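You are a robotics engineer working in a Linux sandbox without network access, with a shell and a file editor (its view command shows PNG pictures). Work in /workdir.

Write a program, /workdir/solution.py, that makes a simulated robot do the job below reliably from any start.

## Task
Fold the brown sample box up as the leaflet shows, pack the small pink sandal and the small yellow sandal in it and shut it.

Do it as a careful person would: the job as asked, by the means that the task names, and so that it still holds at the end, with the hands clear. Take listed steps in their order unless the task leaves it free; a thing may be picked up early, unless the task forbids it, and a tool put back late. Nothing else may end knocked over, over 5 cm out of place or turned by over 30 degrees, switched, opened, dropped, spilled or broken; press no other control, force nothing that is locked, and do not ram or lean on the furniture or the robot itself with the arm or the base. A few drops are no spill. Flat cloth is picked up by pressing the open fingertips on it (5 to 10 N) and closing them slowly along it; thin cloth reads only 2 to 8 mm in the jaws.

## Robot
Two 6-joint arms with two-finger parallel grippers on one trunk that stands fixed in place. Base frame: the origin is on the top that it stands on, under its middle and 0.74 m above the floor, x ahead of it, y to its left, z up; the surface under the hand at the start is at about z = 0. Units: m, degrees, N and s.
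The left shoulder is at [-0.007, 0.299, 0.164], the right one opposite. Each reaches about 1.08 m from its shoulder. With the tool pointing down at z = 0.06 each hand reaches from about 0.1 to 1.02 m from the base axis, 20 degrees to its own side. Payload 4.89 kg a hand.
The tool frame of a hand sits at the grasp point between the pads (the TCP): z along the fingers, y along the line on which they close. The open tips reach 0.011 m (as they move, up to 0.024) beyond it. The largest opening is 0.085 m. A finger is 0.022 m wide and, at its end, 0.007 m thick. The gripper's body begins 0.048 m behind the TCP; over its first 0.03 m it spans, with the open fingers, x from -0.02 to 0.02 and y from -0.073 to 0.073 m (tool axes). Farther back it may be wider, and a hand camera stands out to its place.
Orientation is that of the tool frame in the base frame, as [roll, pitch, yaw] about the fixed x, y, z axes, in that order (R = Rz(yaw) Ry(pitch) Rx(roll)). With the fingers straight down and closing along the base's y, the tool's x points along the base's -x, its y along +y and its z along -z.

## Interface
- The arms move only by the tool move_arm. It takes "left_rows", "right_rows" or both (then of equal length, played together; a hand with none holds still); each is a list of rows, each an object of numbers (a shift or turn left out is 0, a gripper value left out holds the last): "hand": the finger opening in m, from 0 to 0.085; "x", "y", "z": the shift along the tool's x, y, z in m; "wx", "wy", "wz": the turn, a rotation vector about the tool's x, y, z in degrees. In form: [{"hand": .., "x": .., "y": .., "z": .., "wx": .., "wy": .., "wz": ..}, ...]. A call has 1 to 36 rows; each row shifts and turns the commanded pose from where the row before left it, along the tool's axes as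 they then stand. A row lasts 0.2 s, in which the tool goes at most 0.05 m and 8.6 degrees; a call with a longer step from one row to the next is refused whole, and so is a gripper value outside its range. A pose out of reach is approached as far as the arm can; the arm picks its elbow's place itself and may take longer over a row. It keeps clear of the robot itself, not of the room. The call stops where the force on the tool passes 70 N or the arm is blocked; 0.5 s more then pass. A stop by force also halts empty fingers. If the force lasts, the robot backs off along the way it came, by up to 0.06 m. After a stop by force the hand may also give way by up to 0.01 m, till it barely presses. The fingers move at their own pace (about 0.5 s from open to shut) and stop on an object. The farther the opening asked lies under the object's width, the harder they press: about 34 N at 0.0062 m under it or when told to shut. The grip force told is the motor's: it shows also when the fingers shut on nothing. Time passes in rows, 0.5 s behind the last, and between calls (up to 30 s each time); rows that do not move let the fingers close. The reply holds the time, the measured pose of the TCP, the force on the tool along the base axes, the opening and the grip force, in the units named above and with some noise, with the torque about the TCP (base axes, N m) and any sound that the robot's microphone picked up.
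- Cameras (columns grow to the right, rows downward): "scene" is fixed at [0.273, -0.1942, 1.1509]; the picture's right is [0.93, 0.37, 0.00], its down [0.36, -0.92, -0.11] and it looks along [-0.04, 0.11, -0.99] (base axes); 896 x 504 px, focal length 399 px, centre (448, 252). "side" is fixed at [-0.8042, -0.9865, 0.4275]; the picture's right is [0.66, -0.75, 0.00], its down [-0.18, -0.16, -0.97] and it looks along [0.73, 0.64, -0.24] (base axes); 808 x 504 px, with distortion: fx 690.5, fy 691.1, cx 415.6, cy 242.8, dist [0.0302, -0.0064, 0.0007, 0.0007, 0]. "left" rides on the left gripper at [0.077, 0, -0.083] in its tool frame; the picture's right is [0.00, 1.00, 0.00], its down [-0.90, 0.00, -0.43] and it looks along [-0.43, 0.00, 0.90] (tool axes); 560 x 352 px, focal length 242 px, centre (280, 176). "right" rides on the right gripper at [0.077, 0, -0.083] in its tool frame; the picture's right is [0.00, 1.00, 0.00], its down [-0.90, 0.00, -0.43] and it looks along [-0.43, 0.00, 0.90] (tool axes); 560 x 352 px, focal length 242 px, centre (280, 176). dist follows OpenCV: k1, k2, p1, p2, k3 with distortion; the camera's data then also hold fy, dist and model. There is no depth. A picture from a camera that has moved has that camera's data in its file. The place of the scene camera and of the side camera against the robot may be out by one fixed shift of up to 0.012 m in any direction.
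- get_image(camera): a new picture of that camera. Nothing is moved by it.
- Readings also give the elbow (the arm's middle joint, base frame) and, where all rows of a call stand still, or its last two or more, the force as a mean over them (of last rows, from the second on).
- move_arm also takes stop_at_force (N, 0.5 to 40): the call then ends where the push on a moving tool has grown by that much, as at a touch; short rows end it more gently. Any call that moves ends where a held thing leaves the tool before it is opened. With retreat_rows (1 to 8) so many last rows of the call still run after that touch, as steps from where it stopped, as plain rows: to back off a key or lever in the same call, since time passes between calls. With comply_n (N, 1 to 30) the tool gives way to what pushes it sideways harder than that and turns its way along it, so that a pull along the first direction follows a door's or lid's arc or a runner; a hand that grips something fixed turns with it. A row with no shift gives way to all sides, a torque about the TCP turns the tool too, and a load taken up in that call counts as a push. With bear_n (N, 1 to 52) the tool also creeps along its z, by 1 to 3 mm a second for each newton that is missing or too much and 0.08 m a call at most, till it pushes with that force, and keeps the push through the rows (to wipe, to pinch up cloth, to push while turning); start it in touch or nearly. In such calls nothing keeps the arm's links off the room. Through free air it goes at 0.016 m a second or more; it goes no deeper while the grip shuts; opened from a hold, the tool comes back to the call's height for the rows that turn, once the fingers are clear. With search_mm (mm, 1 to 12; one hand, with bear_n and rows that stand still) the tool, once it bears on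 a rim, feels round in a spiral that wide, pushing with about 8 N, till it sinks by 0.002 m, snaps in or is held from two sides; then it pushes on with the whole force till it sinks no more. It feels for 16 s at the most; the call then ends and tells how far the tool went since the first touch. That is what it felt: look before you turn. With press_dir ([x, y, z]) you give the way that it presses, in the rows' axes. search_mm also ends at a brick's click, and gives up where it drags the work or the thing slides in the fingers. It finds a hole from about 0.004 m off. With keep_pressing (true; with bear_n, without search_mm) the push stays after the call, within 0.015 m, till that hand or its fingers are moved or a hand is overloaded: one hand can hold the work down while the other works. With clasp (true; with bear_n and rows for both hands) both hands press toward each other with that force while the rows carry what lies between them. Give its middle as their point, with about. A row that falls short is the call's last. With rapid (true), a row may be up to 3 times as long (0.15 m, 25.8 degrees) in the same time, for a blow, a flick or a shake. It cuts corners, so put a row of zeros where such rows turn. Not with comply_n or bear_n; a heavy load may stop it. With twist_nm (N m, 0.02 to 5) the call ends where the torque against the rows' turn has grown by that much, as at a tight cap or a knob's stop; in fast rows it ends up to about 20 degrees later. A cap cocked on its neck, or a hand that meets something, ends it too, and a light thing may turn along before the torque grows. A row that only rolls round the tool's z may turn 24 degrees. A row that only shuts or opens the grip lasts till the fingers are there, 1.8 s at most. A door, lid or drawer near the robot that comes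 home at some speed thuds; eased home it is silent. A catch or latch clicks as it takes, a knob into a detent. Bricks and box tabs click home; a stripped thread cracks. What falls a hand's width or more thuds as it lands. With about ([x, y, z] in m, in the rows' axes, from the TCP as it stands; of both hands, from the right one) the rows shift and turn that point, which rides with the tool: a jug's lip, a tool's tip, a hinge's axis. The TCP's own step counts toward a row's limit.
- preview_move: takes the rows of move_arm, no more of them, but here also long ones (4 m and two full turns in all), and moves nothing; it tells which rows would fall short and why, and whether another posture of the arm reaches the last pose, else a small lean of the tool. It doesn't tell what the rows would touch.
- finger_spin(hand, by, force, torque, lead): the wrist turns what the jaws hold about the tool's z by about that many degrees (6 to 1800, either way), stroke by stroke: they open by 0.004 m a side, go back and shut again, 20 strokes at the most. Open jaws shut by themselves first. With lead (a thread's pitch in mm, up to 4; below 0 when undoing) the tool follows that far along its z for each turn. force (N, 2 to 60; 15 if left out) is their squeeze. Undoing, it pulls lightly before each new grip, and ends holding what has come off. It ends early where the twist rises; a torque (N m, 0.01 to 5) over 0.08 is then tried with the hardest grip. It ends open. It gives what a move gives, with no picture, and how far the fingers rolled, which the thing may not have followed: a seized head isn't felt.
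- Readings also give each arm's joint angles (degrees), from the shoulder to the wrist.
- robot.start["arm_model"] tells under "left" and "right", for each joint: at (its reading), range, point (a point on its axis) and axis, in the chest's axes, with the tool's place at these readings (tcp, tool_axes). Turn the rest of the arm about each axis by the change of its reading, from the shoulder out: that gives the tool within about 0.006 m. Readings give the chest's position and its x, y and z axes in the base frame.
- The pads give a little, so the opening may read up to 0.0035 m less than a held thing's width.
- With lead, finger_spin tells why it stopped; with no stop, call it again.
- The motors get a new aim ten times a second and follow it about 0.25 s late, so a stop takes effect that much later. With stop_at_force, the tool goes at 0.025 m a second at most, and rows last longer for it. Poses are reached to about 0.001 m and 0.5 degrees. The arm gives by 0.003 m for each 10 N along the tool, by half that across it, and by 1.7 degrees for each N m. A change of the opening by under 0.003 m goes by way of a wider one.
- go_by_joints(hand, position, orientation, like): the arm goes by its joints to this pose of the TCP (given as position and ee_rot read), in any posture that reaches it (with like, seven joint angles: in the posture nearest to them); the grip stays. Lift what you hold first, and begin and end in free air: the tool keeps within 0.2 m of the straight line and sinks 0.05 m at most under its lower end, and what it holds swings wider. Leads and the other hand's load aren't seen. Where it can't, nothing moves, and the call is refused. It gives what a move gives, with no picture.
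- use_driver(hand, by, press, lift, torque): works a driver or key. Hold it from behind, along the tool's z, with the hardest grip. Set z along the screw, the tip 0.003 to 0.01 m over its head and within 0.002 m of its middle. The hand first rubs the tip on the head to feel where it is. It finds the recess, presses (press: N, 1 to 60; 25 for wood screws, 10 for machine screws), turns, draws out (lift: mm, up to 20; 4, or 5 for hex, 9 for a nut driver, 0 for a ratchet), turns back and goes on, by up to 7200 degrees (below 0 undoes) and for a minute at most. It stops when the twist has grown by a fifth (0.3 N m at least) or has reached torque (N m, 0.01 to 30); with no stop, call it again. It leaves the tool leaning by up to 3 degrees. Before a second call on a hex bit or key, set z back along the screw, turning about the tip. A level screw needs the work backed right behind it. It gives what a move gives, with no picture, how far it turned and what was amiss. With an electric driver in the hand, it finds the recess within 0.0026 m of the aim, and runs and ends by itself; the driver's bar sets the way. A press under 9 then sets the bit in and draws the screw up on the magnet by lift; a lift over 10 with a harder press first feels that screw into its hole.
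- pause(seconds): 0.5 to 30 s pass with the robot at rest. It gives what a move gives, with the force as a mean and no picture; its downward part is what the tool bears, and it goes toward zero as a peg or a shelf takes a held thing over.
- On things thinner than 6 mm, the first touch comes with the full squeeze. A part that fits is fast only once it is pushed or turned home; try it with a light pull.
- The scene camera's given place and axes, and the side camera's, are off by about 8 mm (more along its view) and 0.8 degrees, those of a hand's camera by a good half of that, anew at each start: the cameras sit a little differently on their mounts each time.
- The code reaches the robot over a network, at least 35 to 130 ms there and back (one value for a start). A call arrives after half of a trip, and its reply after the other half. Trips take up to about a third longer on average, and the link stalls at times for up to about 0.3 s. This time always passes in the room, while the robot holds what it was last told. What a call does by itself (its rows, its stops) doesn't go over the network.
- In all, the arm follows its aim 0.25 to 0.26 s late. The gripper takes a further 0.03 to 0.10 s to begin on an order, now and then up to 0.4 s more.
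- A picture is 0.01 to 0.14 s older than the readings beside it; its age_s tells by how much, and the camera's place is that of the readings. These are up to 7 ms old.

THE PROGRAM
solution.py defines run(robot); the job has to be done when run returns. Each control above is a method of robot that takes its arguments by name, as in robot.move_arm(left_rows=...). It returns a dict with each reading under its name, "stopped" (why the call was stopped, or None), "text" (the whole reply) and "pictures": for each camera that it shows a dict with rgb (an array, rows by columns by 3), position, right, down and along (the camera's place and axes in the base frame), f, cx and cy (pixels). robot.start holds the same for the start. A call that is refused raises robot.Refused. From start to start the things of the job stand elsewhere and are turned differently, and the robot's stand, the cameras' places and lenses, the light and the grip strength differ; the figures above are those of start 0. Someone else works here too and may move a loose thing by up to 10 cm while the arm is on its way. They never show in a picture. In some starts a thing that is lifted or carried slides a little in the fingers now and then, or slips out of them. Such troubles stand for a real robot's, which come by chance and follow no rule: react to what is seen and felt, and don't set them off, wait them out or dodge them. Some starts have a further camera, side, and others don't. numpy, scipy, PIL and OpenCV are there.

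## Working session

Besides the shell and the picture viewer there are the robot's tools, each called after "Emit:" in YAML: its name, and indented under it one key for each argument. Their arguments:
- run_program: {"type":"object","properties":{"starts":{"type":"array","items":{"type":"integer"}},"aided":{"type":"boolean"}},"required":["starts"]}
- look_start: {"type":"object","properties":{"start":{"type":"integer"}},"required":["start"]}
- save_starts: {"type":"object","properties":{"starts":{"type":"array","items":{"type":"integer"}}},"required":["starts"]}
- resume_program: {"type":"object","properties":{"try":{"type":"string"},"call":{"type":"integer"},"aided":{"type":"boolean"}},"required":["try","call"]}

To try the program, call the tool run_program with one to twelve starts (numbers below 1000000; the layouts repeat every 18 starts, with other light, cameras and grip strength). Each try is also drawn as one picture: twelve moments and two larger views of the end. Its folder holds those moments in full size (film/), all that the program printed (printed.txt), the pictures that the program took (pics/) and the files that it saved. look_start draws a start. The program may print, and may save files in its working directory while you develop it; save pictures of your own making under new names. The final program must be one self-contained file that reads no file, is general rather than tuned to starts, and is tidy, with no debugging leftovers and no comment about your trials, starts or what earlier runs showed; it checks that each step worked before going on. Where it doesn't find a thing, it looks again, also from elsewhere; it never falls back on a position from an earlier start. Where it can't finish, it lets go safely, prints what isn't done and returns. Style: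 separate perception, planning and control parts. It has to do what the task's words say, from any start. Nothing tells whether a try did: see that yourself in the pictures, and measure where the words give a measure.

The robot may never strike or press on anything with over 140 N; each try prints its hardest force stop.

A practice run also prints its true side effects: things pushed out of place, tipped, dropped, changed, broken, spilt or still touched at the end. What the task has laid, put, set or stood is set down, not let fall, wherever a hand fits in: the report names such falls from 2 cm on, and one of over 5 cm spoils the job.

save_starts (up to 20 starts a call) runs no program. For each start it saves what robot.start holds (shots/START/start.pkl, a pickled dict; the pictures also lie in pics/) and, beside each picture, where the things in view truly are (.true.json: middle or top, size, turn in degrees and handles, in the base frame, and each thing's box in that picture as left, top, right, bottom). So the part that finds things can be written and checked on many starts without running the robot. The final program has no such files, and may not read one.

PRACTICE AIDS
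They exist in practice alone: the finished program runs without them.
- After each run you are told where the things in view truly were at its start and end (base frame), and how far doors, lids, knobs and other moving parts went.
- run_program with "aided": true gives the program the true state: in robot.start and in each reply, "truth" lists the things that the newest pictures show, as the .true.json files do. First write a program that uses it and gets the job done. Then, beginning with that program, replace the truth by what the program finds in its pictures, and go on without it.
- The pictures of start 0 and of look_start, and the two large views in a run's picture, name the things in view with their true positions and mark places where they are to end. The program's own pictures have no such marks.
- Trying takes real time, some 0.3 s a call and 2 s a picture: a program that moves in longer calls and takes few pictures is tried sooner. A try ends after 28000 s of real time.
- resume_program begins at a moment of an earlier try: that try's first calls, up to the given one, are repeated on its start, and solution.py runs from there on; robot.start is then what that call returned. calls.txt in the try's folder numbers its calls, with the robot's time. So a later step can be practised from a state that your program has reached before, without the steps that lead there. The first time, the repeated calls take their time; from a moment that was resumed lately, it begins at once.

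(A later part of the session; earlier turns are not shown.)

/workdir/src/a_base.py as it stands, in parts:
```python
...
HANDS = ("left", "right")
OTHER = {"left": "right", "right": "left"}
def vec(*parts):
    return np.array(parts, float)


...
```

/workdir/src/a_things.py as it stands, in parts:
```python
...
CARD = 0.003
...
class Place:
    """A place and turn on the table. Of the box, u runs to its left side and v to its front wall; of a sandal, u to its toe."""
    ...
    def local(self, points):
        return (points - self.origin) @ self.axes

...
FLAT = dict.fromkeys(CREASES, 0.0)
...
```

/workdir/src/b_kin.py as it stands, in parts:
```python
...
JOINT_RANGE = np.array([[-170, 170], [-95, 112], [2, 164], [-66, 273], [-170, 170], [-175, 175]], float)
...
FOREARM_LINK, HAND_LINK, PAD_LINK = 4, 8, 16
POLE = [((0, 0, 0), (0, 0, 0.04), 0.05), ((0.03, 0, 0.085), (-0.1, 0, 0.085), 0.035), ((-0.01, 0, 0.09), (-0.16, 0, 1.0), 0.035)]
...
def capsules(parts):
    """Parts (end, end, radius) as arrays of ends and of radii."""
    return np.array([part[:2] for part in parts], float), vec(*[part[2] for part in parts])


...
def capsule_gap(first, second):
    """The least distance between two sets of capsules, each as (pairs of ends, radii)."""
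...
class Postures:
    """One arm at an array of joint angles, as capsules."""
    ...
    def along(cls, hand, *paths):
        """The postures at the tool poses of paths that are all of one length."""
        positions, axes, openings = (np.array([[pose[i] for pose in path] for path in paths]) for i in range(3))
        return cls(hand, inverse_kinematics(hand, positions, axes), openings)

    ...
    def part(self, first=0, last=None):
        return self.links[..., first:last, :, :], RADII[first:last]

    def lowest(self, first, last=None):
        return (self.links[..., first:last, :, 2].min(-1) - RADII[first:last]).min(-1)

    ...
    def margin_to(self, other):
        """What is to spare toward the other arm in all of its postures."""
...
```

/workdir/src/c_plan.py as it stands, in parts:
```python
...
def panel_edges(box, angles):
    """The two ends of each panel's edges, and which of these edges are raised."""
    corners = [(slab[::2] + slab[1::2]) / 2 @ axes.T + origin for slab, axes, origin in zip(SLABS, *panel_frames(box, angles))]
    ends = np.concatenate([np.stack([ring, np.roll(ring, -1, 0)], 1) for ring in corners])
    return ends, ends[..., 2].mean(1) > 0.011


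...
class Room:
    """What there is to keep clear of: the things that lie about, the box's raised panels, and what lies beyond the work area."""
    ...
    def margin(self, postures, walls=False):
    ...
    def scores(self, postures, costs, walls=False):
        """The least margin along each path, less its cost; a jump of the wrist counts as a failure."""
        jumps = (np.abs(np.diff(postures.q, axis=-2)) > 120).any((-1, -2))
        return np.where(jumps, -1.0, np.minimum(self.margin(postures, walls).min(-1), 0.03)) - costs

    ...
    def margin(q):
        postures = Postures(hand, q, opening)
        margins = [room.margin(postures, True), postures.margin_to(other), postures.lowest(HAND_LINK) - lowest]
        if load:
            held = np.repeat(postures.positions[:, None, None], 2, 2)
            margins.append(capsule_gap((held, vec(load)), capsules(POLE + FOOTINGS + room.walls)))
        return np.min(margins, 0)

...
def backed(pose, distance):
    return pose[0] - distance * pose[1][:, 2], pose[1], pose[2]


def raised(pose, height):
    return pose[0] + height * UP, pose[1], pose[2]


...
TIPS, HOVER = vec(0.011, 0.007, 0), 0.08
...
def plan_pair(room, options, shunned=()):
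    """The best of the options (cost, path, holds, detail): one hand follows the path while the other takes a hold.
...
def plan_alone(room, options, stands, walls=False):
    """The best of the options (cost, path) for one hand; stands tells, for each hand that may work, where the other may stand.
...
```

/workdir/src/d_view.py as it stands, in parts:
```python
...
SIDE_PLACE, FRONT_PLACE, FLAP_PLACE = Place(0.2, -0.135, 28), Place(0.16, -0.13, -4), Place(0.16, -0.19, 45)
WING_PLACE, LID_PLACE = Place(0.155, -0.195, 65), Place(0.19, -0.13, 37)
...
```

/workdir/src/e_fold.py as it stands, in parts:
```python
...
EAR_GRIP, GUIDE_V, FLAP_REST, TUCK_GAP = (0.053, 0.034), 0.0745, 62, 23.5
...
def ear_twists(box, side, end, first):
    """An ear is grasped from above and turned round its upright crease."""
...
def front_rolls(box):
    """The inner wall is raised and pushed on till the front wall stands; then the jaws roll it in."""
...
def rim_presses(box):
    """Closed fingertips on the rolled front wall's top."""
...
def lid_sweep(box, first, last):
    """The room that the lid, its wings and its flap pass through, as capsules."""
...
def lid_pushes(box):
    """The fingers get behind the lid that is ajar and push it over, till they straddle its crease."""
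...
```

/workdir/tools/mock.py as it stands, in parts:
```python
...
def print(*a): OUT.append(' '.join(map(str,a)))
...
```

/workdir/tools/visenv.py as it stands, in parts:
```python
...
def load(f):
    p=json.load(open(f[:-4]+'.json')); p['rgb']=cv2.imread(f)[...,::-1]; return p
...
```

```bash
cd /workdir; cat src/j_job.py
```

```text
# ----------------------------------------------------------------------------------------------
# Control: the folds
# ----------------------------------------------------------------------------------------------

def prise_edge(arms, hand, stroke):
    """Pushes on a flat panel's edge and takes it along upward, so that it stays ajar."""
    radius, depth = stroke.crease.reach + 0.006, 0.0025
    arms.settle(hand, stroke.start)
    for _ in range(3):
        if arms.move(hand, stroke.at(radius + FINGER, -depth, RAKE), step=0.004):
            return
        if arms.force(hand)[2] > 5:
            break
        depth += (8 - arms.force(hand)[2]) / 3500
    ground = arms.pose(hand)[0][2]
    radius -= 0.008
    for _ in range(6):
        if arms.move(hand, stroke.at(radius + FINGER, -depth, RAKE), step=0.004) or arms.pose(hand)[0][2] > ground + 0.0018:
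            return
        felt = arms.force(hand) @ stroke.crease.out
        if felt > 10:
            break
        radius -= min(0.0035, (13 - felt) / 2000)
    arms.move(hand, *stroke.prise(radius, depth))


def raise_panel(arms, hand, hold, stroke, angle):
    """Prises a panel ajar if it is flat, then takes it with the fingers' backs till it stands."""
    holder, ajar = OTHER[hand], angle > 12
    arms.pin(holder, hold, 40)
    for _ in range(6):
        if not ajar:
            prise_edge(arms, hand, stroke)
        arms.must(hand, raised(stroke.start, max(arms.aim[hand][0][2] - stroke.start[0][2], 0.0)), stroke.start, step=0.02)
        arms.move(hand, stroke.pose(15), *stroke.arc(15, 85, 7))
        ajar = arms.force(hand)[2] > 8
        if not ajar and (angle > 40 or arms.force(hand) @ stroke.crease.out > 1.8):
            return
        if arms.force(holder)[2] < 25:
            arms.bear_down(holder, hold, 40)
        if not ajar:
            arms.must(hand, raised(stroke.start, 0.04))
    raise Failed("the fingertips don't catch the panel's edge")


def fold_over(arms, hand, hold, stroke, angle, last):
    """Folds a panel far enough over that it springs back to where it belongs."""
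    raise_panel(arms, hand, hold, stroke, angle)
    arms.must(hand, *stroke.arc(85, last - 25, 7), *stroke.arc(last - 25, last, 4), settle=3)
    arms.must(hand, *stroke.arc(last, 50, 12), raised(stroke.pose(50), 0.07))
    arms.unpin(OTHER[hand], hold)


def pinch(arms, hand, what):
    if not 0.0012 < arms.grip(hand, 0.0, 3) < 0.007:
        raise Failed(f"the jaws missed {what}")


def twist_ear(arms, hand, hold, path, dwell):
    arms.pin(OTHER[hand], hold, 30)
    arms.must(hand, opened(path[0], 0.035))
    pinch(arms, hand, "the ear")
    arms.must(hand, *path[1:], swing=8.4, settle=dwell)
    clear = opened(path[-4], 0.035)
    arms.must(hand, *path[-2:-5:-1], swing=8.4)
    arms.must(hand, clear, clear, clear, backed(clear, 0.06))
    arms.unpin(OTHER[hand], hold)


def roll_front(arms, hand, hold, stroke, rise, roll, angle):
    """Rolls the front wall over the ears and keeps it in the jaws."""
    if angle > 20:
        arms.pin(OTHER[hand], hold, 40)
        arms.must(hand, raised(stroke.start, 0.02), step=0.02)
    else:
        raise_panel(arms, hand, hold, stroke, 0.0)
    arms.must(hand, *rise[angle > 20:], step=0.012)
    arms.must(hand, *roll, step=0.006)
    if not 0.006 < arms.grip(hand, 0.004, 3) < 0.018:
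        raise Failed("the front wall isn't between the jaws")
    arms.unpin(OTHER[hand], hold)


def press_tabs(arms, hand, over, rim):
    """Presses on the front wall till its tabs click home; tells how many did."""
    clicks = 0
    arms.must(hand, raised(rim, 0.004))
    for depth in np.arange(0.004, 0.028, 0.003):
        stopped = arms.move(hand, raised(rim, -depth), step=0.004)
        clicks += arms.reading["text"].count("click")
        if stopped or clicks >= 2 or arms.force(hand)[2] > 58:
            break
    arms.must(hand, raised(rim, 0.004), over)
    return clicks


def lift_lid(arms, hand, hold, path):
    arms.pin(OTHER[hand], hold, 35)
    arms.must(hand, opened(path[0], 0.04))
    pinch(arms, hand, "the lid's wing")
    arms.must(hand, *path[1:], settle=23)
    clear = opened(path[6], 0.04)
    arms.must(hand, *path[-2:5:-1])
    arms.must(hand, clear, clear, clear, backed(clear, 0.06))
    arms.unpin(OTHER[hand], hold)


def push_lid(arms, hand, hold, path):
    arms.pin(OTHER[hand], hold, 25)
    arms.must(hand, *path[:-7])
    arms.must(hand, *path[-7:-3], step=0.01)
    arms.must(hand, *path[-3:], step=0.01)
    arms.unpin(OTHER[hand], hold)


def tuck_flap(arms, hand, box, along, shove):
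    """The hand that straddles the lid presses it home while the other guides the flap in."""
    axes, (over, start, middle, end) = arms.aim[hand][1], shove
    arms.must(OTHER[hand], start)
    arms.must(OTHER[hand], middle, end, step=0.006)
    arms.must(hand, straddle(box, along, axes, 11), step=0.003)
    arms.must(OTHER[hand], raised(start, 0.003), over)
    arms.must(hand, straddle(box, along, axes, -3), step=0.003, settle=3)
    position, _, opening = arms.aim[hand]
    clear = (position - 0.006 * box.v + 0.004 * UP, axes, opening)
    arms.must(hand, clear, raised(clear, 0.1))


# ----------------------------------------------------------------------------------------------
# Control: the job
# ----------------------------------------------------------------------------------------------

TRIES = 5
SHUT = {"back": 89.0, "lid": 92.0, "flap": 88.0}


def chosen(scored, what):
    if scored[1] is None:
        raise Failed(f"no room to {what}")
    return scored[1]


class Job:
    """What is known of the box, the sandals and the table, and the steps of the work."""

    def __init__(self, robot):
        self.robot, self.arms = robot, Arms(robot)
        self.mounts, self.heaps = np.zeros(MOUNT_DOUBT.shape), None
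        self.box, self.angles, self.latched = None, dict(FLAT), False
        self.sandals, self.packed = {}, set()
        self.guesses, self.tried = [{}], []

    def room(self, box=None, without=None, lid=None):
        """The room with the box at that place, without a sandal, and with the lid's sweep between two angles."""
        if self.heaps is None:
            return Room(floor=0.17)
        box, swing = box or self.box, self.angles["back"] + self.angles["lid"]
        ends, up = panel_edges(box, self.angles)
        lid = lid or (swing > 12 and (swing - 7, swing + 7))
        sandals = [sandal for colour, sandal in self.sandals.items() if colour != without and (without or colour not in self.packed)]
        return Room(self.heaps + [part for sandal in sandals for part in sandal_parts(sandal)],
                    [(*edge, CARD / 2) for edge in ends[up]] + (lid_sweep(box, *lid) if lid else []))

    def views(self, *cameras):
        return [View(name, self.robot.get_image(camera=name)["pictures"][name], self.mounts) for name in cameras]

    def hover(self, options, what, hands=HANDS):
        """Brings a hand to the start of the best option, with the other out of its way; returns that hand and the option's number."""
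        room = self.room()
        hand, number, other = chosen(plan_alone(room, options, self.arms.stands(room, hands)), what)
        self.arms.reach(room, {hand: options[number][1][0], OTHER[hand]: other})
        return hand, number

    def peer(self, target, distance, yaw, hands=HANDS):
        """Takes a hand's camera to where it sees the target; returns its view."""
        room, options = self.room(), list(viewpoints(target, distance, yaw))
        options = [(cost, path) for cost, path in options if room.margin(Postures.along(hands[0], path), True).min() > 0] or options
        return self.views(self.hover(options, "look", hands)[0])[0]

    def survey(self):
        """Finds the box, the cameras' mounts, the sandals and the free part of the table."""
        self.mounts[:] = 0
        views = self.views(*CAMERAS)
        target = search_box(views, FLAT, *WORK_AREA, range(0, 360, 4)).at(0.02, 0.02)
        for hand in HANDS[::-1]:
            self.arms.reach(self.room(), {OTHER[hand]: RESTS[OTHER[hand]][-1]})
            views += [self.peer(target, distance, yaw, (hand,)) for distance, yaw in ((0.36, 180), (0.3, -90), (0.27, 0))]
            views += self.views("scene")
        fit = Fit(views, search_box(views[3:], FLAT, *WORK_AREA, range(0, 360, 4)), FLAT, calibrate=True)
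        if not fit.sound:
            raise Failed("the flat box isn't seen")
        self.box = fit.box
        views += [self.peer(vec(0.16, 0.14, 0), 0.34, 0, ("left",)), *self.views("scene")]
        self.spot_sandals(views[-2:])
        self.heaps = find_heaps(views, self.box, self.sandals.values())

    def spot_sandals(self, views):
        for colour in set(COLOURS) - self.packed:
            self.sandals[colour] = search_sandal(views, colour, *WORK_AREA) or self.sandals.get(colour)
        self.sandals = {colour: sandal for colour, sandal in self.sandals.items() if sandal}

    def find_sandal(self, colour):
        """Looks for a sandal near its last place, then all over the work area."""
        targets = [self.sandals[colour].origin] if colour in self.sandals else []
        targets += [vec(0.16, 0.14, 0), self.box.origin, vec(0.3, 0.05, 0), vec(0.08, 0.1, 0), vec(0.3, -0.3, 0)]
        for count, target in enumerate(targets):
            sandal = search_sandal([self.peer(target, 0.34, 90 * count), *self.views("scene")], colour, *WORK_AREA)
            if sandal:
                self.sandals[colour] = sandal
                return
        raise Failed(f"the {colour} sandal isn't seen")

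    def look(self):
        """Finds the box and its creases' angles again, from other viewpoints too if need be."""
        views = self.views(*CAMERAS)
        self.spot_sandals(views)
        for yaw in (180, -90, 0, 90, None):
            fit = track_box(views, self.box, self.angles, self.guesses)
            if fit.sound:
                self.box, self.angles, self.guesses = fit.box, fit.angles, [{}]
                return
            if yaw is not None:
                views = [*views[-2:], self.peer(fit.box.origin, 0.42, yaw), *self.views("scene")]
        raise Failed("the box isn't seen")

    def look_again(self):
        """Looks just before the hands touch the box."""
        before, aims = self.box, dict(self.arms.aim)
        self.look()
        if not self.box.near(before, 0.012, 4):
            raise Failed("the box isn't where it was")
        self.arms.reach(self.room(), aims)

    def persist(self, what, done, action, tries=TRIES):
        """Does a step till it is seen to be done."""
        self.tried = []
        for _ in range(tries):
            if done():
                return
            try:
                action()
            except (Failed, self.robot.Refused) as trouble:
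                print(f"Trouble with the step '{what}': {trouble}")
                self.arms.let_go()
                if self.heaps is not None:
                    self.look()
        if not done():
            raise Failed(what)

    def drag(self, goal):
        hand, number = self.hover(list(drag_paths(self.box, goal)), "slide the blank")
        self.look_again()
        _, start, end = list(drag_paths(self.box, goal))[number][1]
        self.arms.pin(hand, start, 14)
        shift = end[0] - start[0]
        shares = steps(0, 1, 1 / min(30, max(1, np.linalg.norm(shift) / 0.005)))
        self.arms.push(hand, -UP, 14, [share * shift for share in (*shares, 1, 1)])
        self.box = Place(*(self.box.origin + self.arms.pose(hand)[0] - start[0])[:2], self.box.angle)
        self.arms.must(hand, raised(self.arms.aim[hand], 0.004), raised(self.arms.aim[hand], 0.12))
        self.look()

    def carry(self, goal):
        """Slides the box to the goal, or as far toward it as one grasp allows."""
        arms, room, sides = self.arms, self.room(), [side for side in (1, -1) if self.angles["side", side] > 60]
        route = plan_route(room, self.box, goal, self.angles)
        while len(route) > 1 and plan_alone(room, carry_paths(self.box, route, sides), arms.stands(room))[0] < 0:
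            route = route[:len(route) * 2 // 3]
        hand, number = self.hover(list(carry_paths(self.box, route, sides)), "move the box")
        self.look_again()
        path = list(carry_paths(self.box, route, sides))[number][1]
        arms.must(hand, path[1])
        arms.must(hand, path[2], path[3], step=0.008, settle=2)
        if arms.width(hand) < 0.0012:
            raise Failed("the jaws missed the side wall")
        self.box = route[-1]
        arms.must(hand, *path[4:], settle=1)
        position, axes, _ = arms.aim[hand]
        clear = (position + 0.016 * np.sign(self.box.local(position)[0]) * self.box.u, axes, 0.07)
        arms.must(hand, (position, axes, 0.035), (position, axes, 0.035), clear, clear, backed(clear, 0.07))

    def bring(self, place, options, sweep, lid):
        """Moves the box to the place, or near it, where the panels have room to swing and the arms to work."""
        flat = max(self.angles["side", 1], self.angles["side", -1]) < 60
        places = places_round(self.box, 0.1, (0,)) if flat else places_round(place or self.box, 0.03, (0, 8, -8))
        if not flat and self.box.near(places[0], 0.012, 5):
            places.insert(0, self.box)
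        high = np.max([self.room().crowding(places, {**self.angles, **angles})[0] for angles in sweep], 0)
        low, best = self.room().crowding(places, self.angles)[1], (HOPELESS, None)
        for i in np.argsort(np.maximum(high - 0.004, 0) + np.maximum(low - low[0] - 0.01, 0), kind="stable")[:20]:
            best = max(best, (plan_pair(self.room(places[i], lid=lid), options(places[i]))[0], places[i]), key=lambda scored: scored[0])
            if best[0] >= FAIR:
                break
        goal = chosen(best, "work on the box")
        for _ in range(4):
            if self.box.near(goal, 0.008, 180 if flat else 2):
                return
            (self.drag if flat else self.carry)(goal)

    def set_up(self, place, options, sweep=({},), lid=None):
        """Gets the box and both hands ready for one of the options; returns the working hand, the other's hold and the detail."""
        for colour in COLOURS:
            self.clear_away(colour)
        self.bring(place, options, sweep, lid)
        ways = list(options(self.box))
        hand, number, hold = chosen(plan_pair(self.room(lid=lid), ways, self.tried[:-1]), "work on the box")
        self.tried.append((hand, number))
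        self.arms.reach(self.room(), {hand: ways[number][1][0], OTHER[hand]: backed(ways[number][2][hold][1], HOVER)})
        self.look_again()
        _, _, holds, detail = list(options(self.box))[number]
        return hand, holds[hold][1], detail

    def expect(self, *guesses):
        """Tells the next look how the creases may stand; they may also be as they were."""
        self.guesses = [*guesses, {}]

    def fold_panel(self, crease, place, options, last, *guesses):
        sweep = [{crease: angle} for angle in (14, 45, 90, last - 30)]
        hand, hold, stroke = self.set_up(place, lambda box: options(box, last), sweep)
        self.expect(*guesses, {crease: 30.0})
        fold_over(self.arms, hand, hold, stroke, self.angles[crease], last)
        self.look()

    def fold_side(self, side, place):
        self.fold_panel(("side", side), place, lambda box, last: side_strokes(box, side, last), SIDE_FOLD,
                        {("side", side): 90.0, ("ear", side, 1): -39.0, ("ear", side, -1): -39.0})

    def fold_wing(self, side, place):
        self.fold_panel(("wing", side), place, lambda box, last: wing_strokes(box, side, last), WING_FOLD, {("wing", side): 90.0})

    def fold_flap(self, place):
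        self.fold_panel("flap", place, flap_strokes, FLAP_FOLD, {"flap": float(FLAP_REST)})

    def fold_ear(self, side, end, place):
        ear = ("ear", side, end)
        hand, hold, path = self.set_up(place, lambda box: ear_twists(box, side, end, self.angles[ear]))
        self.expect({ear: 90.0}, {ear: 20.0})
        twist_ear(self.arms, hand, hold, path, 24 if end < 0 else 5)
        self.look()

    def fold_front(self, place):
        arms = self.arms
        hand, hold, detail = self.set_up(place, front_rolls, [{"inner": 90}, {"front": 45, "inner": 90}])
        self.expect({"front": 90.0, "top": 85.0, "inner": 95.0}, {"front": 50.0, "top": 35.0, "inner": 65.0}, {"inner": 45.0})
        roll_front(arms, hand, hold, *detail, self.angles["front"])
        options, clicks = list(rim_presses(self.box)), 0
        for _ in range(2):
            _, number, _ = chosen(plan_alone(self.room(), options, {OTHER[hand]: [arms.aim[hand]]}), "press the tabs home")
            over, rim = options.pop(number)[1]
            arms.reach(self.room(), {OTHER[hand]: over})
            clicks += press_tabs(arms, OTHER[hand], over, rim)
            if clicks >= 2:
                break
        arms.grip(hand, 0.03, 3)
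        arms.must(hand, raised(arms.aim[hand], 0.08))
        self.latched = clicks > 0
        self.look()

    def raise_back(self, place):
        hand, hold, path = self.set_up(place, lid_lifts, lid=(0, 90))
        self.expect({"back": 35.0, "lid": 0.0})
        lift_lid(self.arms, hand, hold, path)
        self.look()

    def shut_lid(self, place):
        arms = self.arms
        hand, hold, (path, along) = self.set_up(place, lid_pushes, lid=(0, 180 - TUCK_GAP))
        self.expect(SHUT, {"back": 68.0, "lid": 53.0}, {"back": 85.0, "lid": 65.0})
        push_lid(arms, hand, hold, path)
        self.angles.update(back=90.0, lid=90 - TUCK_GAP)
        room, options = self.room(lid=(175 - TUCK_GAP, 180 - TUCK_GAP)), list(flap_shoves(self.box, along))
        shove = options[chosen(plan_alone(room, options, {OTHER[hand]: [arms.aim[hand]]}), "tuck the flap in")[1]][1]
        arms.reach(room, {OTHER[hand]: shove[0]})
        tuck_flap(arms, hand, self.box, along, shove)
        self.robot.pause(seconds=3)
        self.look()

    def move_sandal(self, colour, goals, grips):
        """Takes a sandal to one of the goals and sets it down there; returns False if there is no way to."""
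        arms, room, sandal = self.arms, self.room(without=colour), self.sandals[colour]
        choice = plan_transfer(room, sandal, goals, grips, arms.stands(room))[1] if goals else None
        if choice is None:
            return False
        hand, grip, (_, goal, ground), other = choice
        arms.reach(room, {hand: sandal_path(sandal, grip, 0.072)[0], OTHER[hand]: other})
        seen = search_sandal(self.views(hand), colour, sandal.origin[:2] - 0.03, sandal.origin[:2] + 0.03)
        if seen is None or not seen.near(sandal, 0.02, 12):
            self.find_sandal(colour)
            raise Failed(f"the {colour} sandal isn't where it was")
        over, pick = sandal_path(seen, grip, 0.072, CARD * (off_blank(self.box, seen.origin) < 0))
        above, place = sandal_path(goal, grip, 0.01, ground)
        arms.must(hand, raised(pick, 0.05), pick, step=0.025)
        gripped = arms.grip(hand, 0.01, 3) > 0.02
        if gripped:
            self.carry_sandal(room, hand, opened(over, 0.01), above, place)
            gripped = arms.width(hand) > 0.02
        arms.grip(hand, max(0.06, min(0.085, arms.width(hand) + 0.008)), 3)
        arms.must(hand, raised(arms.aim[hand], max(0.0, over[0][2] - arms.aim[hand][0][2])))
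        self.sandals[colour] = gripped and search_sandal(self.views(hand), colour, goal.origin[:2] - 0.05, goal.origin[:2] + 0.05) or seen
        if self.sandals[colour] is seen:
            self.find_sandal(colour)
            raise Failed(f"the {colour} sandal slipped from the jaws")
        return True

    def carry_sandal(self, room, hand, over, above, place):
        """Takes what the jaws hold to its place; if the way is barred, it is put back."""
        arms, pick = self.arms, self.arms.aim[hand]
        try:
            arms.must(hand, over, step=0.025)
            if arms.width(hand) > 0.02:
                arms.reach(room, {hand: above}, SANDAL_REACH)
            if arms.width(hand) > 0.02:
                arms.must(hand, raised(place, 0.02), step=0.025)
                arms.move(hand, raised(place, 0.0005), step=0.008)
        except Failed:
            arms.move(hand, raised(arms.aim[hand], over[0][2] - arms.aim[hand][0][2]), over, pick, step=0.025)
            raise

    def park(self, colour, boxes):
        goals = parking_goals(self.room(without=colour), boxes)
        if not self.move_sandal(colour, goals, GRIPS):
            raise Failed(f"no room to put the {colour} sandal aside")

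    def clear_away(self, colour):
        """Puts a sandal aside if it lies where the box will need room."""
        boxes = [self.box, *(WORK_PLACES if self.angles["back"] < 12 else ())]
        for _ in range(TRIES):
            if colour not in self.sandals:
                self.find_sandal(colour)
            if colour in self.packed or room_beside(self.sandals[colour], boxes) > 0.012:
                return
            self.park(colour, boxes)

    def pack(self, colour):
        self.look()
        goals = packing_goals(self.box, [self.sandals[other] for other in self.packed])
        if self.move_sandal(colour, goals, [grip for grip in GRIPS if abs(grip[1]) < 40 and abs(grip[2]) < 10]):
            self.look()
            if lies_in(self.box, self.sandals[colour]):
                self.packed.add(colour)
        else:
            self.park(colour, [self.box])

    def work(self):
        def stands(crease, least):
            return lambda: self.angles[crease] > least

        self.persist("find the box", lambda: self.heaps is not None, self.survey, 3)
        self.persist("fold the left side up", stands(("side", 1), 78), lambda: self.fold_side(1, None), 8)
        self.persist("fold the right side up", stands(("side", -1), 78), lambda: self.fold_side(-1, SIDE_PLACE))
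        for side, end, place in ((1, 1, SIDE_PLACE), (1, -1, SIDE_PLACE), (-1, 1, SIDE_PLACE), (-1, -1, FRONT_PLACE)):
            self.persist("turn an ear in", stands(("ear", side, end), 70), lambda: self.fold_ear(side, end, place))
        self.persist("roll the front wall in", lambda: self.latched and self.angles["front"] > 78, lambda: self.fold_front(FRONT_PLACE))
        self.persist("fold the left wing", stands(("wing", 1), 78), lambda: self.fold_wing(1, FLAP_PLACE))
        self.persist("fold the flap", stands("flap", 45), lambda: self.fold_flap(FLAP_PLACE))
        self.persist("fold the right wing", stands(("wing", -1), 78), lambda: self.fold_wing(-1, WING_PLACE))
        self.persist("raise the back wall", stands("back", 18), lambda: self.raise_back(LID_PLACE))
        for colour in COLOURS[::-1]:
            self.persist(f"pack the {colour} sandal", lambda: colour in self.packed, lambda: self.pack(colour), 8)
        self.persist("shut the lid", lambda: self.angles["back"] + self.angles["lid"] > 172, lambda: self.shut_lid(LID_PLACE))


def run(robot):
    job = Job(robot)
    try:
        job.work()
        print("The box is folded, packed and shut.")
    except (Failed, robot.Refused) as trouble:
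        job.arms.let_go()
        print(f"Not done: {trouble}, and the steps after it.")
```

```bash
cd /workdir; cat tools/b.sh tools/l.sh tools/env.py tools/mock.py exp/all.py; tail -60 v/mock.txt
```

```text
#!/bin/bash
# b.sh exp.py [run call]
cd /workdir; cat src/[a-y]_*.py src/z_dev.py $1 > solution.py
python3 - $2 $3 >> solution.py <<'Q'
import sys,json,glob
r=None
if len(sys.argv)>2:
    for f in glob.glob('runs/%s*/**/aims.txt'%sys.argv[1],recursive=True):
        for l in open(f):
            j=json.loads(l)
            if j[0]==int(sys.argv[2]): r=j
    assert r
print('RESUME=',r)
Q
python3 -m py_compile solution.py; date
#!/bin/bash
cd /workdir; d=$(ls -d runs/* | sort | tail -n ${1:-1} | head -n 1); echo $d; cat $(find $d -name log.txt) | cut -c1-260
import glob,json,time
exec(''.join(open(f).read() for f in sorted(glob.glob('/workdir/src/[a-%s]_*.py'%__import__('os').environ.get('SRC','j')))))
def start_truth(s):
    T={}
    for f in glob.glob(f'/workdir/shots/{s}/pics/*.true.json'):
        for o in json.load(open(f))['things']: T[o['name']]=o
    return T
def start_box(s):
    b=start_truth(s)['brown sample box']; return Place(*b['centre'][:2],b['yaw']+180)
def pmap(f,xs):
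    from multiprocessing import Pool
    with Pool(2) as p: return p.map(f,xs,1)
exec(open('/workdir/tools/visenv.py').read())
import traceback
OUT=[]
def print(*a): OUT.append(' '.join(map(str,a)))
fmt=lambda p:p and '(%.0f,%.0f,%.0f)'%(*p.origin[:2]*1000,p.angle)
class Rob:
    class Refused(Exception): pass
    def __init__(s,st): s.start=st
    def pause(s,**k): pass
class MArms(Arms):
    rows=0; calls=0
    def pose(s,h): return s.aim[h][:2] if hasattr(s,'aim') else Arms.pose(s,h)
    def width(s,h): return 0.085 if not hasattr(s,'aim') else {0.0:0.003,0.004:0.01,0.01:0.052}.get(s.aim[h][2],s.aim[h][2])
    def force(s,h): return vec(0,0,50)
    def send(s,h,poses,**o):
        s.rows+=len(poses); s.calls+=1; s.aim[h]=poses[-1]; s.reading={'text':'click click','stopped':None}
        if not Postures.along(h,poses).reached.all(): print('  UNREACHED',h,traceback.extract_stack()[-4].name)
        return None,len(poses)
def raise_panel(arms,hand,hold,stroke,angle): arms.pin(OTHER[hand],hold,40); arms.must(hand,stroke.start,*stroke.arc(15,85,7))
rng=np.random.default_rng(0)
class MJob(Job):
    def views(s,*c): return [None]
    def look(s):
        s.angles.update(s.guesses[0]); s.guesses=[{}]; s.box=Place(*(s.box.origin[:2]+rng.normal(0,0.0012,2)),s.box.angle+rng.normal(0,0.4))
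    def survey(s):
        s.box=start_box(s.s); t=s.box.at(0.02,0.02)
        for hand in HANDS[::-1]:
            s.arms.reach(s.room(), {OTHER[hand]: RESTS[OTHER[hand]][-1]})
            for d,y in ((0.36,180),(0.3,-90),(0.27,0)): s.peer(t,d,y,(hand,))
        s.peer(vec(0.16,0.14,0),0.34,0,('left',))
        s.sandals={c:start_sandal(s.s,c) for c in COLOURS}; s.heaps=pickle.load(open('v/H%d.pkl'%(s.s if s.s in(0,6,13,3) else (13,3,0)[s.s%3]),'rb'))
    def carry(s,goal): Job.carry(s,goal); print('  carry',fmt(s.box))
    def drag(s,goal): Job.drag(s,goal); print('  DRAG',fmt(s.box))
    def persist(s,what,done,action,*a):
        def act(): print(what[:14],'t%.0f'%(s.arms.rows*0.2+s.arms.calls*0.65)); action()
        Job.persist(s,what,done,act,*a)
def search_sandal(v,c,low,high):
    return LAST.pop(0)
_pt,_pp,_pl=plan_transfer,plan_pair,plan_legs
LAST=[]
def plan_transfer(room,sandal,goals,grips,stands):
    t=time.time(); r=_pt(room,sandal,goals,grips,stands); print('  transfer',fmt(sandal),round(r[0]*1000),r[1] and (r[1][:2],fmt(r[1][2][1])),len(goals),'%.1fs'%(time.time()-t))
    if r[1]: LAST[:]=[sandal,r[1][2][1]]
    return r
def plan_pair(*a):
    r=_pp(*a); OUT[-1]+=' %d%s'%(r[0]*1000,'%s%d'%(r[1][0][0],r[1][1]) if r[1] else '-'); return r
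def plan_legs(*a):
    t=time.time(); r=_pl(*a); OUT[-1]+=' {%s%s}'%(''.join(h[0]+str(len(p)) for h,p in r) if r is not None else 'NONE','' if time.time()-t<2 else ' %.0fs'%(time.time()-t)) if r!=[] else ''; return r
def job(s):
    OUT[:]=['== %d'%s]; t=time.time(); j=MJob(Rob(pickle.load(open(f'shots/{s}/start.pkl','rb')))); j.arms=MArms(j.robot); j.s=s
    try: j.work(); print('DONE t%.0f'%(j.arms.rows*0.2+j.arms.calls*0.65),j.arms.calls,'%.0fs'%(time.time()-t))
    except Failed as e: print('FAILED',e)
    except Exception as e: print(traceback.format_exc())
    return '\n'.join(OUT)
if __name__=='__main__':
    for r in pmap(job,[int(a) for a in sys.argv[1:]] or range(18)): sys.stdout.write(r+'\n')
def main(spy,job): job.work()
raise the back t397 10l4 {l9}
  carry (190,-130,37) 10l4 {l7r30}
pack the yello t432
  transfer (375,135,30) 3 (('right', (180, 0, 0)), '(217,-111,128)') 4 0.0s {l14r19} {r13}
pack the pink  t455
  transfer (56,183,-45) -9 (('left', (180, 34, 0)), '(166,-151,128)') 2 0.1s {r18l8} {l27}
shut the lid t478 4l9 4l9 {r19l38}
Trouble with the step 'shut the lid': no room to tuck the flap in
DONE t508 194 25s
== 16
find the box t0 {l10} {r17} {r12} {r12} {r44} {l14} {l12} {l34} {l8}
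fold the left  t41
  transfer (171,72,-11) 8 (('left', (180, 0, 0)), '(150,135,0)') 21 0.0s {l22} {l2} 18l14 {l25}
  DRAG (77,-163,-11) 18l14 {l26r58l18 4s}
fold the right t108 8r12 {l3}
  carry (200,-135,28) 8r12 {r20l10}
turn an ear in t139 30l0 30l0 {r32l14}
turn an ear in t169 28r0 28r0 {r40l30}
turn an ear in t208 9r5 9r5 {r20l10}
turn an ear in t235 1l5 1l5 0l5 2l5 0l5 3l5 1l5 -2l5 1l5 3l5 0l5 0l5 -2l5 3l5 4l5 {r14}
  carry (145,-122,-4) 4l5 {r43l15}
roll the front t282 6l1 {l15}
  carry (160,-130,-4) 6l1 {l12r42}
Trouble with the step 'roll the front wall in': no room to press the tabs home
roll the front t327 6l1 6l1 {r1l4}
Trouble with the step 'roll the front wall in': no room to press the tabs home
roll the front t350 7l1 7l0 {r13l25}
Trouble with the step 'roll the front wall in': no room to press the tabs home
roll the front t379 7l1 7l0 {r1l4}
Trouble with the step 'roll the front wall in': no room to press the tabs home
roll the front t402 4l1 4l3 {r12l24}
Trouble with the step 'roll the front wall in': no room to press the tabs home
FAILED roll the front wall in
== 17
find the box t0 {l9} {r11} {r11} {r13} {r49} {l15} {l12} {l34} {l10}
fold the left  t41
  transfer (156,5,15) 8 (('left', (180, 0, 0)), '(300,120,-30)') 23 0.0s {l26} {l6} 24r19 24r19 {r31l14}
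fold the right t85 8r12 {r3}
  carry (200,-135,28) 8r12 {l19r8}
turn an ear in t116 29l0 29l0 {r31l14}
turn an ear in t146 29r0 29r0 {r40l30}
turn an ear in t185 12r5 12r5 {r20}
turn an ear in t209 1l5 1l5 0l5 2l5 0l5 3l5 1l5 -2l5 1l5 3l5 0l5 0l5 -2l5 3l5 4l5 {r14}
  carry (145,-122,-4) 4l5 {r44l8}
roll the front t255 13l2 {l15}
  carry (160,-130,-4) 13l2 {l13r49} {r32}
fold the left  t308 26l4 {r13l13}
  carry (160,-190,45) 26l4 {r13l6}
fold the flap t342 28r1 28r1 {r8l12}
fold the right t360 17r5 {l12}
  carry (155,-195,65) 17r5 {r10l9}
raise the back t390 10l4 {l9}
  carry (190,-130,37) 10l4 {l7r29}
pack the yello t425
  transfer (300,120,-30) 3 (('right', (180, 0, 0)), '(165,-149,126)') 4 0.0s {l14r27} {r21}
pack the pink  t451
  transfer (59,162,145) -3 (('left', (180, -17, 0)), '(216,-111,-54)') 2 0.1s {r19l27} {l21}
shut the lid t477 4l9 4l9 {r12l12}
Trouble with the step 'shut the lid': no room to tuck the flap in
DONE t499 191 21s
```

```bash
cd /workdir; cat > tools/t1.py <<'E'
exec(open('/workdir/tools/env.py').read())
import pickle
heaps=pickle.load(open('v/H13.pkl','rb'))
def room(box,A,lid=None):
    ends,up=panel_edges(box,A)
    return Room(heaps,[(*e,CARD/2) for e in ends[up]]+(lid_sweep(box,*lid) if lid else []))
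def parts(p):
    joints = np.minimum(p.q - JOINT_RANGE[:, 0], JOINT_RANGE[:, 1] - p.q).min(-1); beyond=p.part(FOREARM_LINK + 1, PAD_LINK)
    return (np.array([(joints - 3) * 0.003, p.lowest(FOREARM_LINK, HAND_LINK + 2) - 0.01, capsule_gap(p.part(1), capsules(POLE)),
            capsule_gap(beyond, p.part(0, 1)) - 0.025, capsule_gap(beyond, p.part(1, 3)) - 0.045,
            capsule_gap(p.part(HAND_LINK, PAD_LINK), p.part(FOREARM_LINK, FOREARM_LINK + 1)) - 0.045]).min(-1).ravel()*1000).round()
A=dict(FLAT); A.update({('side',1):90,('side',-1):90,('ear',1,1):90,('ear',1,-1):90,('ear',-1,1):90,('ear',-1,-1):-39})
for B in (FRONT_PLACE,Place(0.16,-0.12,-4),Place(0.17,-0.12,-4),Place(0.16,-0.13,-10),Place(0.17,-0.13,-12)):
    R=room(B,A); O=list(ear_twists(B,-1,-1,-39)); sc,(h,i,k)=plan_pair(R,O)
    p=Postures.along(h,O[i][1]); print(B.origin,B.angle,round(sc*1000),h,i,k,parts(p),R.margin(p).min())
    hp=O[i][2][k][1]; q=Postures.along(OTHER[h],[hp,backed(hp,HOVER),raised(hp,.012)]); print('   hold',B.local(hp[0]),R.margin(q),R.margin(q,True),q.margin_to(p[0]))
A[('ear',-1,-1)]=90
A.update({'front':90,'top':85,'inner':95,('wing',1):90,('wing',-1):90,'flap':62,'back':36})
B=LID_PLACE; R=room(B,A,(0,180-TUCK_GAP)); O=list(lid_pushes(B))
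for h in HANDS: print(h,(R.scores(Postures.along(h,*[o[1] for o in O]),vec(*[o[0] for o in O]))*1000).round())
E
python3 tools/t1.py
```

```text
[ 0.16 -0.13  0.  ] -4.0 2 left 5 1081 [ 64.  90.  35. 366. 240.  44.] 0.03466199144242424
   hold [ 0.07584039 -0.34007697  0.02699097] [[0.01449945 0.05048426 0.01000421]] [[0.01449945 0.05048426 0.01000421]] [[0.0148789  0.00153687 0.00558707]]
[ 0.16 -0.12  0.  ] -4.0 1 left 5 1081 [ 64.  90.  26. 356. 237.  44.] 0.026489071161916643
   hold [ 0.07584039 -0.34007697  0.02699097] [[0.00870818 0.04413998 0.00399619]] [[0.00870818 0.04413998 0.00399619]] [[0.01621045 0.00341927 0.00661271]]
[ 0.17 -0.12  0.  ] -4.0 1 left 5 1081 [ 67.  90.  32. 356. 237.  44.] 0.03201323136382242
   hold [ 0.07584039 -0.34007697  0.02699097] [[0.01681233 0.05280596 0.01239809]] [[0.01681233 0.05280596 0.01239809]] [[0.01183152 0.00126433 0.0045522 ]]
[ 0.16 -0.13  0.  ] -10.0 2 left 5 1087 [ 80.  90.  22. 355. 237.  44.] 0.02156961494105874
   hold [ 0.07362265 -0.33753661  0.02922774] [[0.00901232 0.02227616 0.00544343]] [[0.00901232 0.02227616 0.00544343]] [[0.01604912 0.00266573 0.0051498 ]]
[ 0.17 -0.13  0.  ] -12.0 0 left 5 1087 [ 88.  90.  23. 351. 235.  44.] 0.022689826735283407
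   hold [ 0.07370897 -0.33740863  0.02922774] [[0.00762124 0.0232648  0.00401949]] [[0.00762124 0.0232648  0.00401949]] [[0.01339639 0.00016425 0.00226984]]
left [   28.    28.    24.    24. -1000. -1000. -1004. -1004.    29.    29.
    25.    25. -1001. -1001. -1005. -1005. -1001. -1001. -1005. -1005.
 -1001. -1001. -1005. -1005.    27.    27.    24.    24. -1002. -1002.
 -1006. -1006. -1002. -1002. -1006. -1006. -1002. -1002. -1006. -1006.]
right [ 25.  -0.  21.   0.  25.  -0.  21.   0.  29.  27.  25.  25.  29.  27.
  25.  25.  16. -31.  11. -31.  16. -31.  11. -31.  27.  27.  24.  24.
  16.  27.  12.  24. -14. -62. -11. -62. -14. -62. -11. -62.]
```

```bash
cd /workdir; cat > tools/t2.py <<'E'
exec(open('/workdir/tools/t1.py').read().split('A=dict')[0])
A=dict(FLAT); A.update({('side',1):90,('side',-1):90,('ear',1,1):90,('ear',1,-1):90,('ear',-1,1):90,('ear',-1,-1):90})
for H in (3,13):
  heaps=pickle.load(open('v/H%d.pkl'%H,'rb'))
  print([(tuple((h[0][:2]*1000).round()),round(h[1][2]*1000),round(h[2]*1000)) for h in heaps])
  B=FRONT_PLACE; R=room(B,A); O=list(front_rolls(B))
  for h in HANDS: print(h,(R.scores(Postures.along(h,*[o[1] for o in O]),vec(*[o[0] for o in O]))*1000).round())
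  sc,(h,i,k)=plan_pair(R,O); print(sc,h,i,k)
  for i in range(6):
    end=O[i][3][2][-1]; P=list(rim_presses(B)); r=plan_alone(R,P,{'right':[end]}); print(i,round(r[0]*1000),r[1] and r[1][1])
E
python3 tools/t2.py; grep -n "click" -B12 -A3 $(ls -d runs/05* runs/06* | xargs -I{} find {} -name log.txt) | cut -c1-200 | tail -40
```

```text
[((np.float64(360.0), np.float64(370.0)), -25, 175), ((np.float64(440.0), np.float64(-720.0)), 5, 145), ((np.float64(490.0), np.float64(-720.0)), 5, 145), ((np.float64(540.0), np.float64(-720.0)), 5, 145), ((np.float64(600.0), np.float64(-720.0)), 14, 136), ((np.float64(430.0), np.float64(-20.0)), 54, 90), ((np.float64(620.0), np.float64(-460.0)), 45, 75), ((np.float64(620.0), np.float64(-420.0)), 45, 75), ((np.float64(620.0), np.float64(-380.0)), 45, 75), ((np.float64(620.0), np.float64(-340.0)), 45, 75), ((np.float64(620.0), np.float64(-300.0)), 45, 75), ((np.float64(620.0), np.float64(-260.0)), 45, 75), ((np.float64(620.0), np.float64(-200.0)), 39, 66), ((np.float64(620.0), np.float64(-160.0)), 39, 65), ((np.float64(170.0), np.float64(-720.0)), 33, 55), ((np.float64(250.0), np.float64(230.0)), 33, 55), ((np.float64(390.0), np.float64(60.0)), 27, 45), ((np.float64(570.0), np.float64(370.0)), 15, 25), ((np.float64(600.0), np.float64(370.0)), 15, 25)]
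left [27. 30. 13. 28. 28. 28.]
right [27. 30. 13. 28. 28. 28.]
0.013368441806363993 left 2 343
0 -5 None
1 -5 None
2 15 57
3 -5 None
4 -5 None
5 -5 None
[((np.float64(370.0), np.float64(370.0)), -16, 166), ((np.float64(450.0), np.float64(-720.0)), -13, 163), ((np.float64(530.0), np.float64(-720.0)), 13, 137), ((np.float64(620.0), np.float64(-250.0)), 35, 115), ((np.float64(620.0), np.float64(-200.0)), 35, 115), ((np.float64(610.0), np.float64(-720.0)), 45, 105), ((np.float64(620.0), np.float64(-360.0)), 45, 105), ((np.float64(620.0), np.float64(-310.0)), 45, 105), ((np.float64(280.0), np.float64(280.0)), 55, 95), ((np.float64(620.0), np.float64(-440.0)), 55, 95), ((np.float64(430.0), np.float64(-20.0)), 54, 89), ((np.float64(170.0), np.float64(-720.0)), 37, 62), ((np.float64(500.0), np.float64(-20.0)), 35, 59), ((np.float64(380.0), np.float64(50.0)), 27, 45), ((np.float64(500.0), np.float64(-100.0)), 16, 27), ((np.float64(570.0), np.float64(370.0)), 15, 25), ((np.float64(600.0), np.float64(370.0)), 15, 25), ((np.float64(170.0), np.float64(-640.0)), 10, 17), ((np.float64(530.0), np.float64(240.0)), 9, 15)]
left [27. 30. 13. 28. 28. 28.]
right [27. 30. 13. 28. 28. 28.]
0.013368441806363993 left 2 343
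0 -5 None
1 -5 None
2 15 57
3 -5 None
4 -5 None
5 -5 None
runs/051_start0/log.txt-7-85 #128 l aim [-20. 167.  63.] err [1.7 0.1 0.3] F [-1.4  2.3  1.6] w 0.0 box [ 2. -2.  1.] 1  fw=4 iw=72 lbe=80 lfe=80 ls=87 rbe=80 rfe=80 rs=86 wt=11
runs/051_start0/log.txt-8-hold #128 r aim [ 40. -35.  15.] err [ 2.1  0.1 13.1] F [-5.5 -3.1 41.5] w 0.0 box [ 2. -2.  1.] 1  fw=4 iw=72 lbe=80 lfe=80 ls=87 rbe=80 rfe=80 rs=86 wt=11
runs/051_start0/log.txt-9-95 #128 l aim [-20. 167.  63.] err [1.7 0.1 0.3] F [-1.4  2.3  1.6] w 0.0 box [ 2. -2.  1.] 1  fw=4 iw=72 lbe=80 lfe=80 ls=87 rbe=80 rfe=80 rs=86 wt=11
runs/051_start0/log.txt-10-rise #129 l aim [-20.  53.  93.] err [ 3.1 -0.8  0.6] F [-0.5  2.1  3.3] w 0.0 box [ 2. -2.  1.] 1  fw=90 iw=77 lbe=80 lfe=91 ls=83 rbe=80 rfe=91 rs=83 wt=10
runs/051_start0/log.txt-11-roll #130 l aim [-20.  80.  49.] err [ 3.6 -4.3  7.6] F [ -1.3 -12.   17.1] w 22.3 box [ 2. -2.  1.] 1  fw=90 iw=126 lbe=80 lfe=90 ls=86 rbe=80 rfe=90 rs=86 wt=26
runs/051_start0/log.txt-12-squeeze #131 l aim [-20.  80.  49.] err [3.4 0.2 2.1] F [3.5 0.8 5. ] w 12.1 box [ 2. -2.  1.] 1  fw=90 iw=124 lbe=80 lfe=90 ls=87 rbe=80 rfe=90 rs=87 wt=50
runs/051_start0/log.txt-13-0.012516483327157393
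runs/051_start0/log.txt-14-rim #134 r aim [97. 83. 88.] err [1.2 0.9 1.4] F [0.1 0.3 0. ] w 0.0 box [ 1. -3.  2.] 1  fw=90 iw=120 lbe=80 lfe=90 ls=88 rbe=80 rfe=90 rs=88 wt=60
runs/051_start0/log.txt-15-rim #135 r aim [97. 83. 85.] err [1.4 0.1 1.5] F [-0.5 -0.9  0.5] w 0.0 box [ 1. -3.  2.] 1  fw=90 iw=120 lbe=80 lfe=90 ls=88 rbe=80 rfe=90 rs=88 wt=60
runs/051_start0/log.txt-16-rim #136 r aim [97. 83. 81.] err [1.6 0.1 4.2] F [-1.2 -1.4  9.5] w 0.0 box [ 1. -3.  2.] 1  fw=90 iw=119 lbe=80 lfe=90 ls=88 rbe=80 rfe=90 rs=88 wt=60
runs/051_start0/log.txt-17-rim #137 r aim [97. 83. 77.] err [1.6 0.4 7.9] F [-4.8 -1.8 21.7] w 0.0 box [ 1. -3.  2.] 1  fw=90 iw=119 lbe=80 lfe=90 ls=88 rbe=80 rfe=90 rs=88 wt=61
runs/051_start0/log.txt-18-rim #138 r aim [97. 83. 73.] err [ 2.1  0.3 10.4] F [-7.8 -0.8 31.1] w 0.0 box [ 1. -3.  2.] 1  fw=90 iw=108 lbe=80 lfe=90 ls=88 rbe=80 rfe=90 rs=88 wt=72
runs/051_start0/log.txt:19:  NOTE #139 ['heard: click, click'] [([0.2655, -0.0556, 0.0826], [-6.6, -2.6, 40.0], [-0.24, 0.42, 0.0])]
runs/051_start0/log.txt-20-rim #139 r aim [97. 83. 69.] err [ 2.2 -0.  13.4] F [-6.4 -3.  40. ] w 0.0 box [ 1. -3.  3.] 1 1 bw=-1 fw=90 iw=99 lbe=80 lfe=90 ls=89 rbe=80 rfe=90 rs=89 wt=82
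runs/051_start0/log.txt-21-off #140 l aim [-20.  80.  49.] err [ 2.4  0.5 -0.2] F [0.7 0.  0.2] w 9.5 box [ 1. -3.  2.] 1  fw=90 iw=99 lbe=80 lfe=90 ls=89 rbe=80 rfe=90 rs=89 wt=82
runs/051_start0/log.txt-22-open #141 l aim [-20.  80.  49.] err [ 2.4  0.5 -0.2] F [-0.3 -0.2 -0.3] w 29.5 box [ 1. -3.  2.] 1  fw=90 iw=99 lbe=80 lfe=90 ls=89 rbe=80 rfe=90 rs=89 wt=80
--
runs/056_start0/log.txt-31-85 #132 l aim [-20. 167.  63.] err [-1.9  2.3  1.2] F [-0.7  3.3  0.5] w 0.0 box [ 1. -1.  1.] 1  fw=4 iw=68 lbe=94 lfe=83 ls=88 rbe=88 rfe=88 rs=86 wt=14
runs/056_start0/log.txt-32-hold #132 r aim [ 30. -48.  17.] err [ 1.1 -1.1 10.6] F [-7.8 -2.9 42.1] w 0.0 box [ 1. -1.  1.] 1  fw=4 iw=68 lbe=94 lfe=83 ls=88 rbe=88 rfe=88 rs=86 wt=14
runs/056_start0/log.txt-33-95 #132 l aim [-20. 167.  63.] err [-1.9  2.3  1.2] F [-0.7  3.3  0.5] w 0.0 box [ 1. -1.  1.] 1  fw=4 iw=68 lbe=94 lfe=83 ls=88 rbe=88 rfe=88 rs=86 wt=14
runs/056_start0/log.txt-34-rise #133 l aim [-20.  53.  93.] err [-0.3  2.2  0.2] F [-1.3  2.5  3.1] w 0.0 box [ 1. -1.  1.] 1  fw=90 iw=75 lbe=94 lfe=90 ls=86 rbe=88 rfe=90 rs=86 wt=12
runs/056_start0/log.txt-35-roll #134 l aim [-20.  80.  49.] err [-1.  -1.2  3.2] F [-0.8 -5.1  7.7] w 17.3 box [ 1. -1.  1.] 1  fw=90 iw=127 lbe=94 lfe=90 ls=88 rbe=88 rfe=90 rs=88 wt=37
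runs/056_start0/log.txt-36-squeeze #135 l aim [-20.  80.  49.] err [-1.   2.3  0.2] F [0.3 2.8 5.3] w 9.6 box [ 1. -1.  1.] 1  fw=90 iw=124 lbe=94 lfe=90 ls=88 rbe=88 rfe=90 rs=88 wt=55
runs/056_start0/log.txt-37-0.012243132273509108
runs/056_start0/log.txt-38-rim #138 r aim [92. 83. 88.] err [ 1.6  0.6 -1.9] F [-1.2 -0.7  3. ] w 0.0 box [ 0. -2.  2.] 0  fw=90 iw=120 lbe=94 lfe=90 ls=88 rbe=88 rfe=90 rs=88 wt=60
runs/056_start0/log.txt-39-rim #139 r aim [92. 83. 85.] err [1.5 0.8 0.2] F [-1.7 -0.1  9.3] w 0.0 box [ 0. -2.  2.] 0  fw=90 iw=120 lbe=94 lfe=90 ls=88 rbe=88 rfe=90 rs=88 wt=60
runs/056_start0/log.txt-40-rim #140 r aim [92. 83. 81.] err [1.6 1.1 3.7] F [-4.7 -2.1 22. ] w 0.0 box [ 0. -2.  2.] 0  fw=90 iw=120 lbe=94 lfe=90 ls=88 rbe=88 rfe=90 rs=88 wt=60
runs/056_start0/log.txt-41-rim #141 r aim [92. 83. 77.] err [2.  1.8 7.4] F [-7.8 -3.6 36.2] w 0.0 box [ 0. -2.  3.] 0 1 bw=-1 fw=90 iw=119 lbe=94 lfe=90 ls=88 rbe=88 rfe=90 rs=88 wt=61
runs/056_start0/log.txt-42-rim #142 r aim [92. 83. 73.] err [ 2.1  2.2 11.1] F [-5.3 -7.1 44.9] w 0.0 box [ 1. -2.  3.] 0 1 bw=-1 fw=90 iw=117 lbe=94 lfe=90 ls=88 rbe=88 rfe=90 rs=88 wt=63
runs/056_start0/log.txt:43:  NOTE #143 ['heard: click, click'] [([0.2596, -0.0534, 0.0825], [-7.5, -9.1, 52.5], [-0.42, 0.57, 0.06])]
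runs/056_start0/log.txt-44-rim #143 r aim [92. 83. 69.] err [ 2.2  1.9 13.3] F [-6.9 -9.6 52.5] w 0.0 box [ 1. -2.  3.] 1 1 bw=-2 fw=90 iw=98 lbe=94 lfe=90 ls=89 rbe=88 rfe=90 rs=89 wt=83
runs/056_start0/log.txt-45-off #144 l aim [-20.  80.  49.] err [-0.9  1.5 -0.8] F [ 0.1 -0.2  0.3] w 9.6 box [ 1. -2.  2.] 0  fw=90 iw=98 lbe=94 lfe=90 ls=89 rbe=88 rfe=90 rs=89 wt=83
runs/056_start0/log.txt-46-open #145 l aim [-20.  80.  49.] err [-0.9  1.5 -0.8] F [-0.1  0.3 -0.1] w 30.6 box [ 1. -2.  2.] 0  fw=90 iw=98 lbe=94 lfe=90 ls=89 rbe=88 rfe=90 rs=89 wt=81
```

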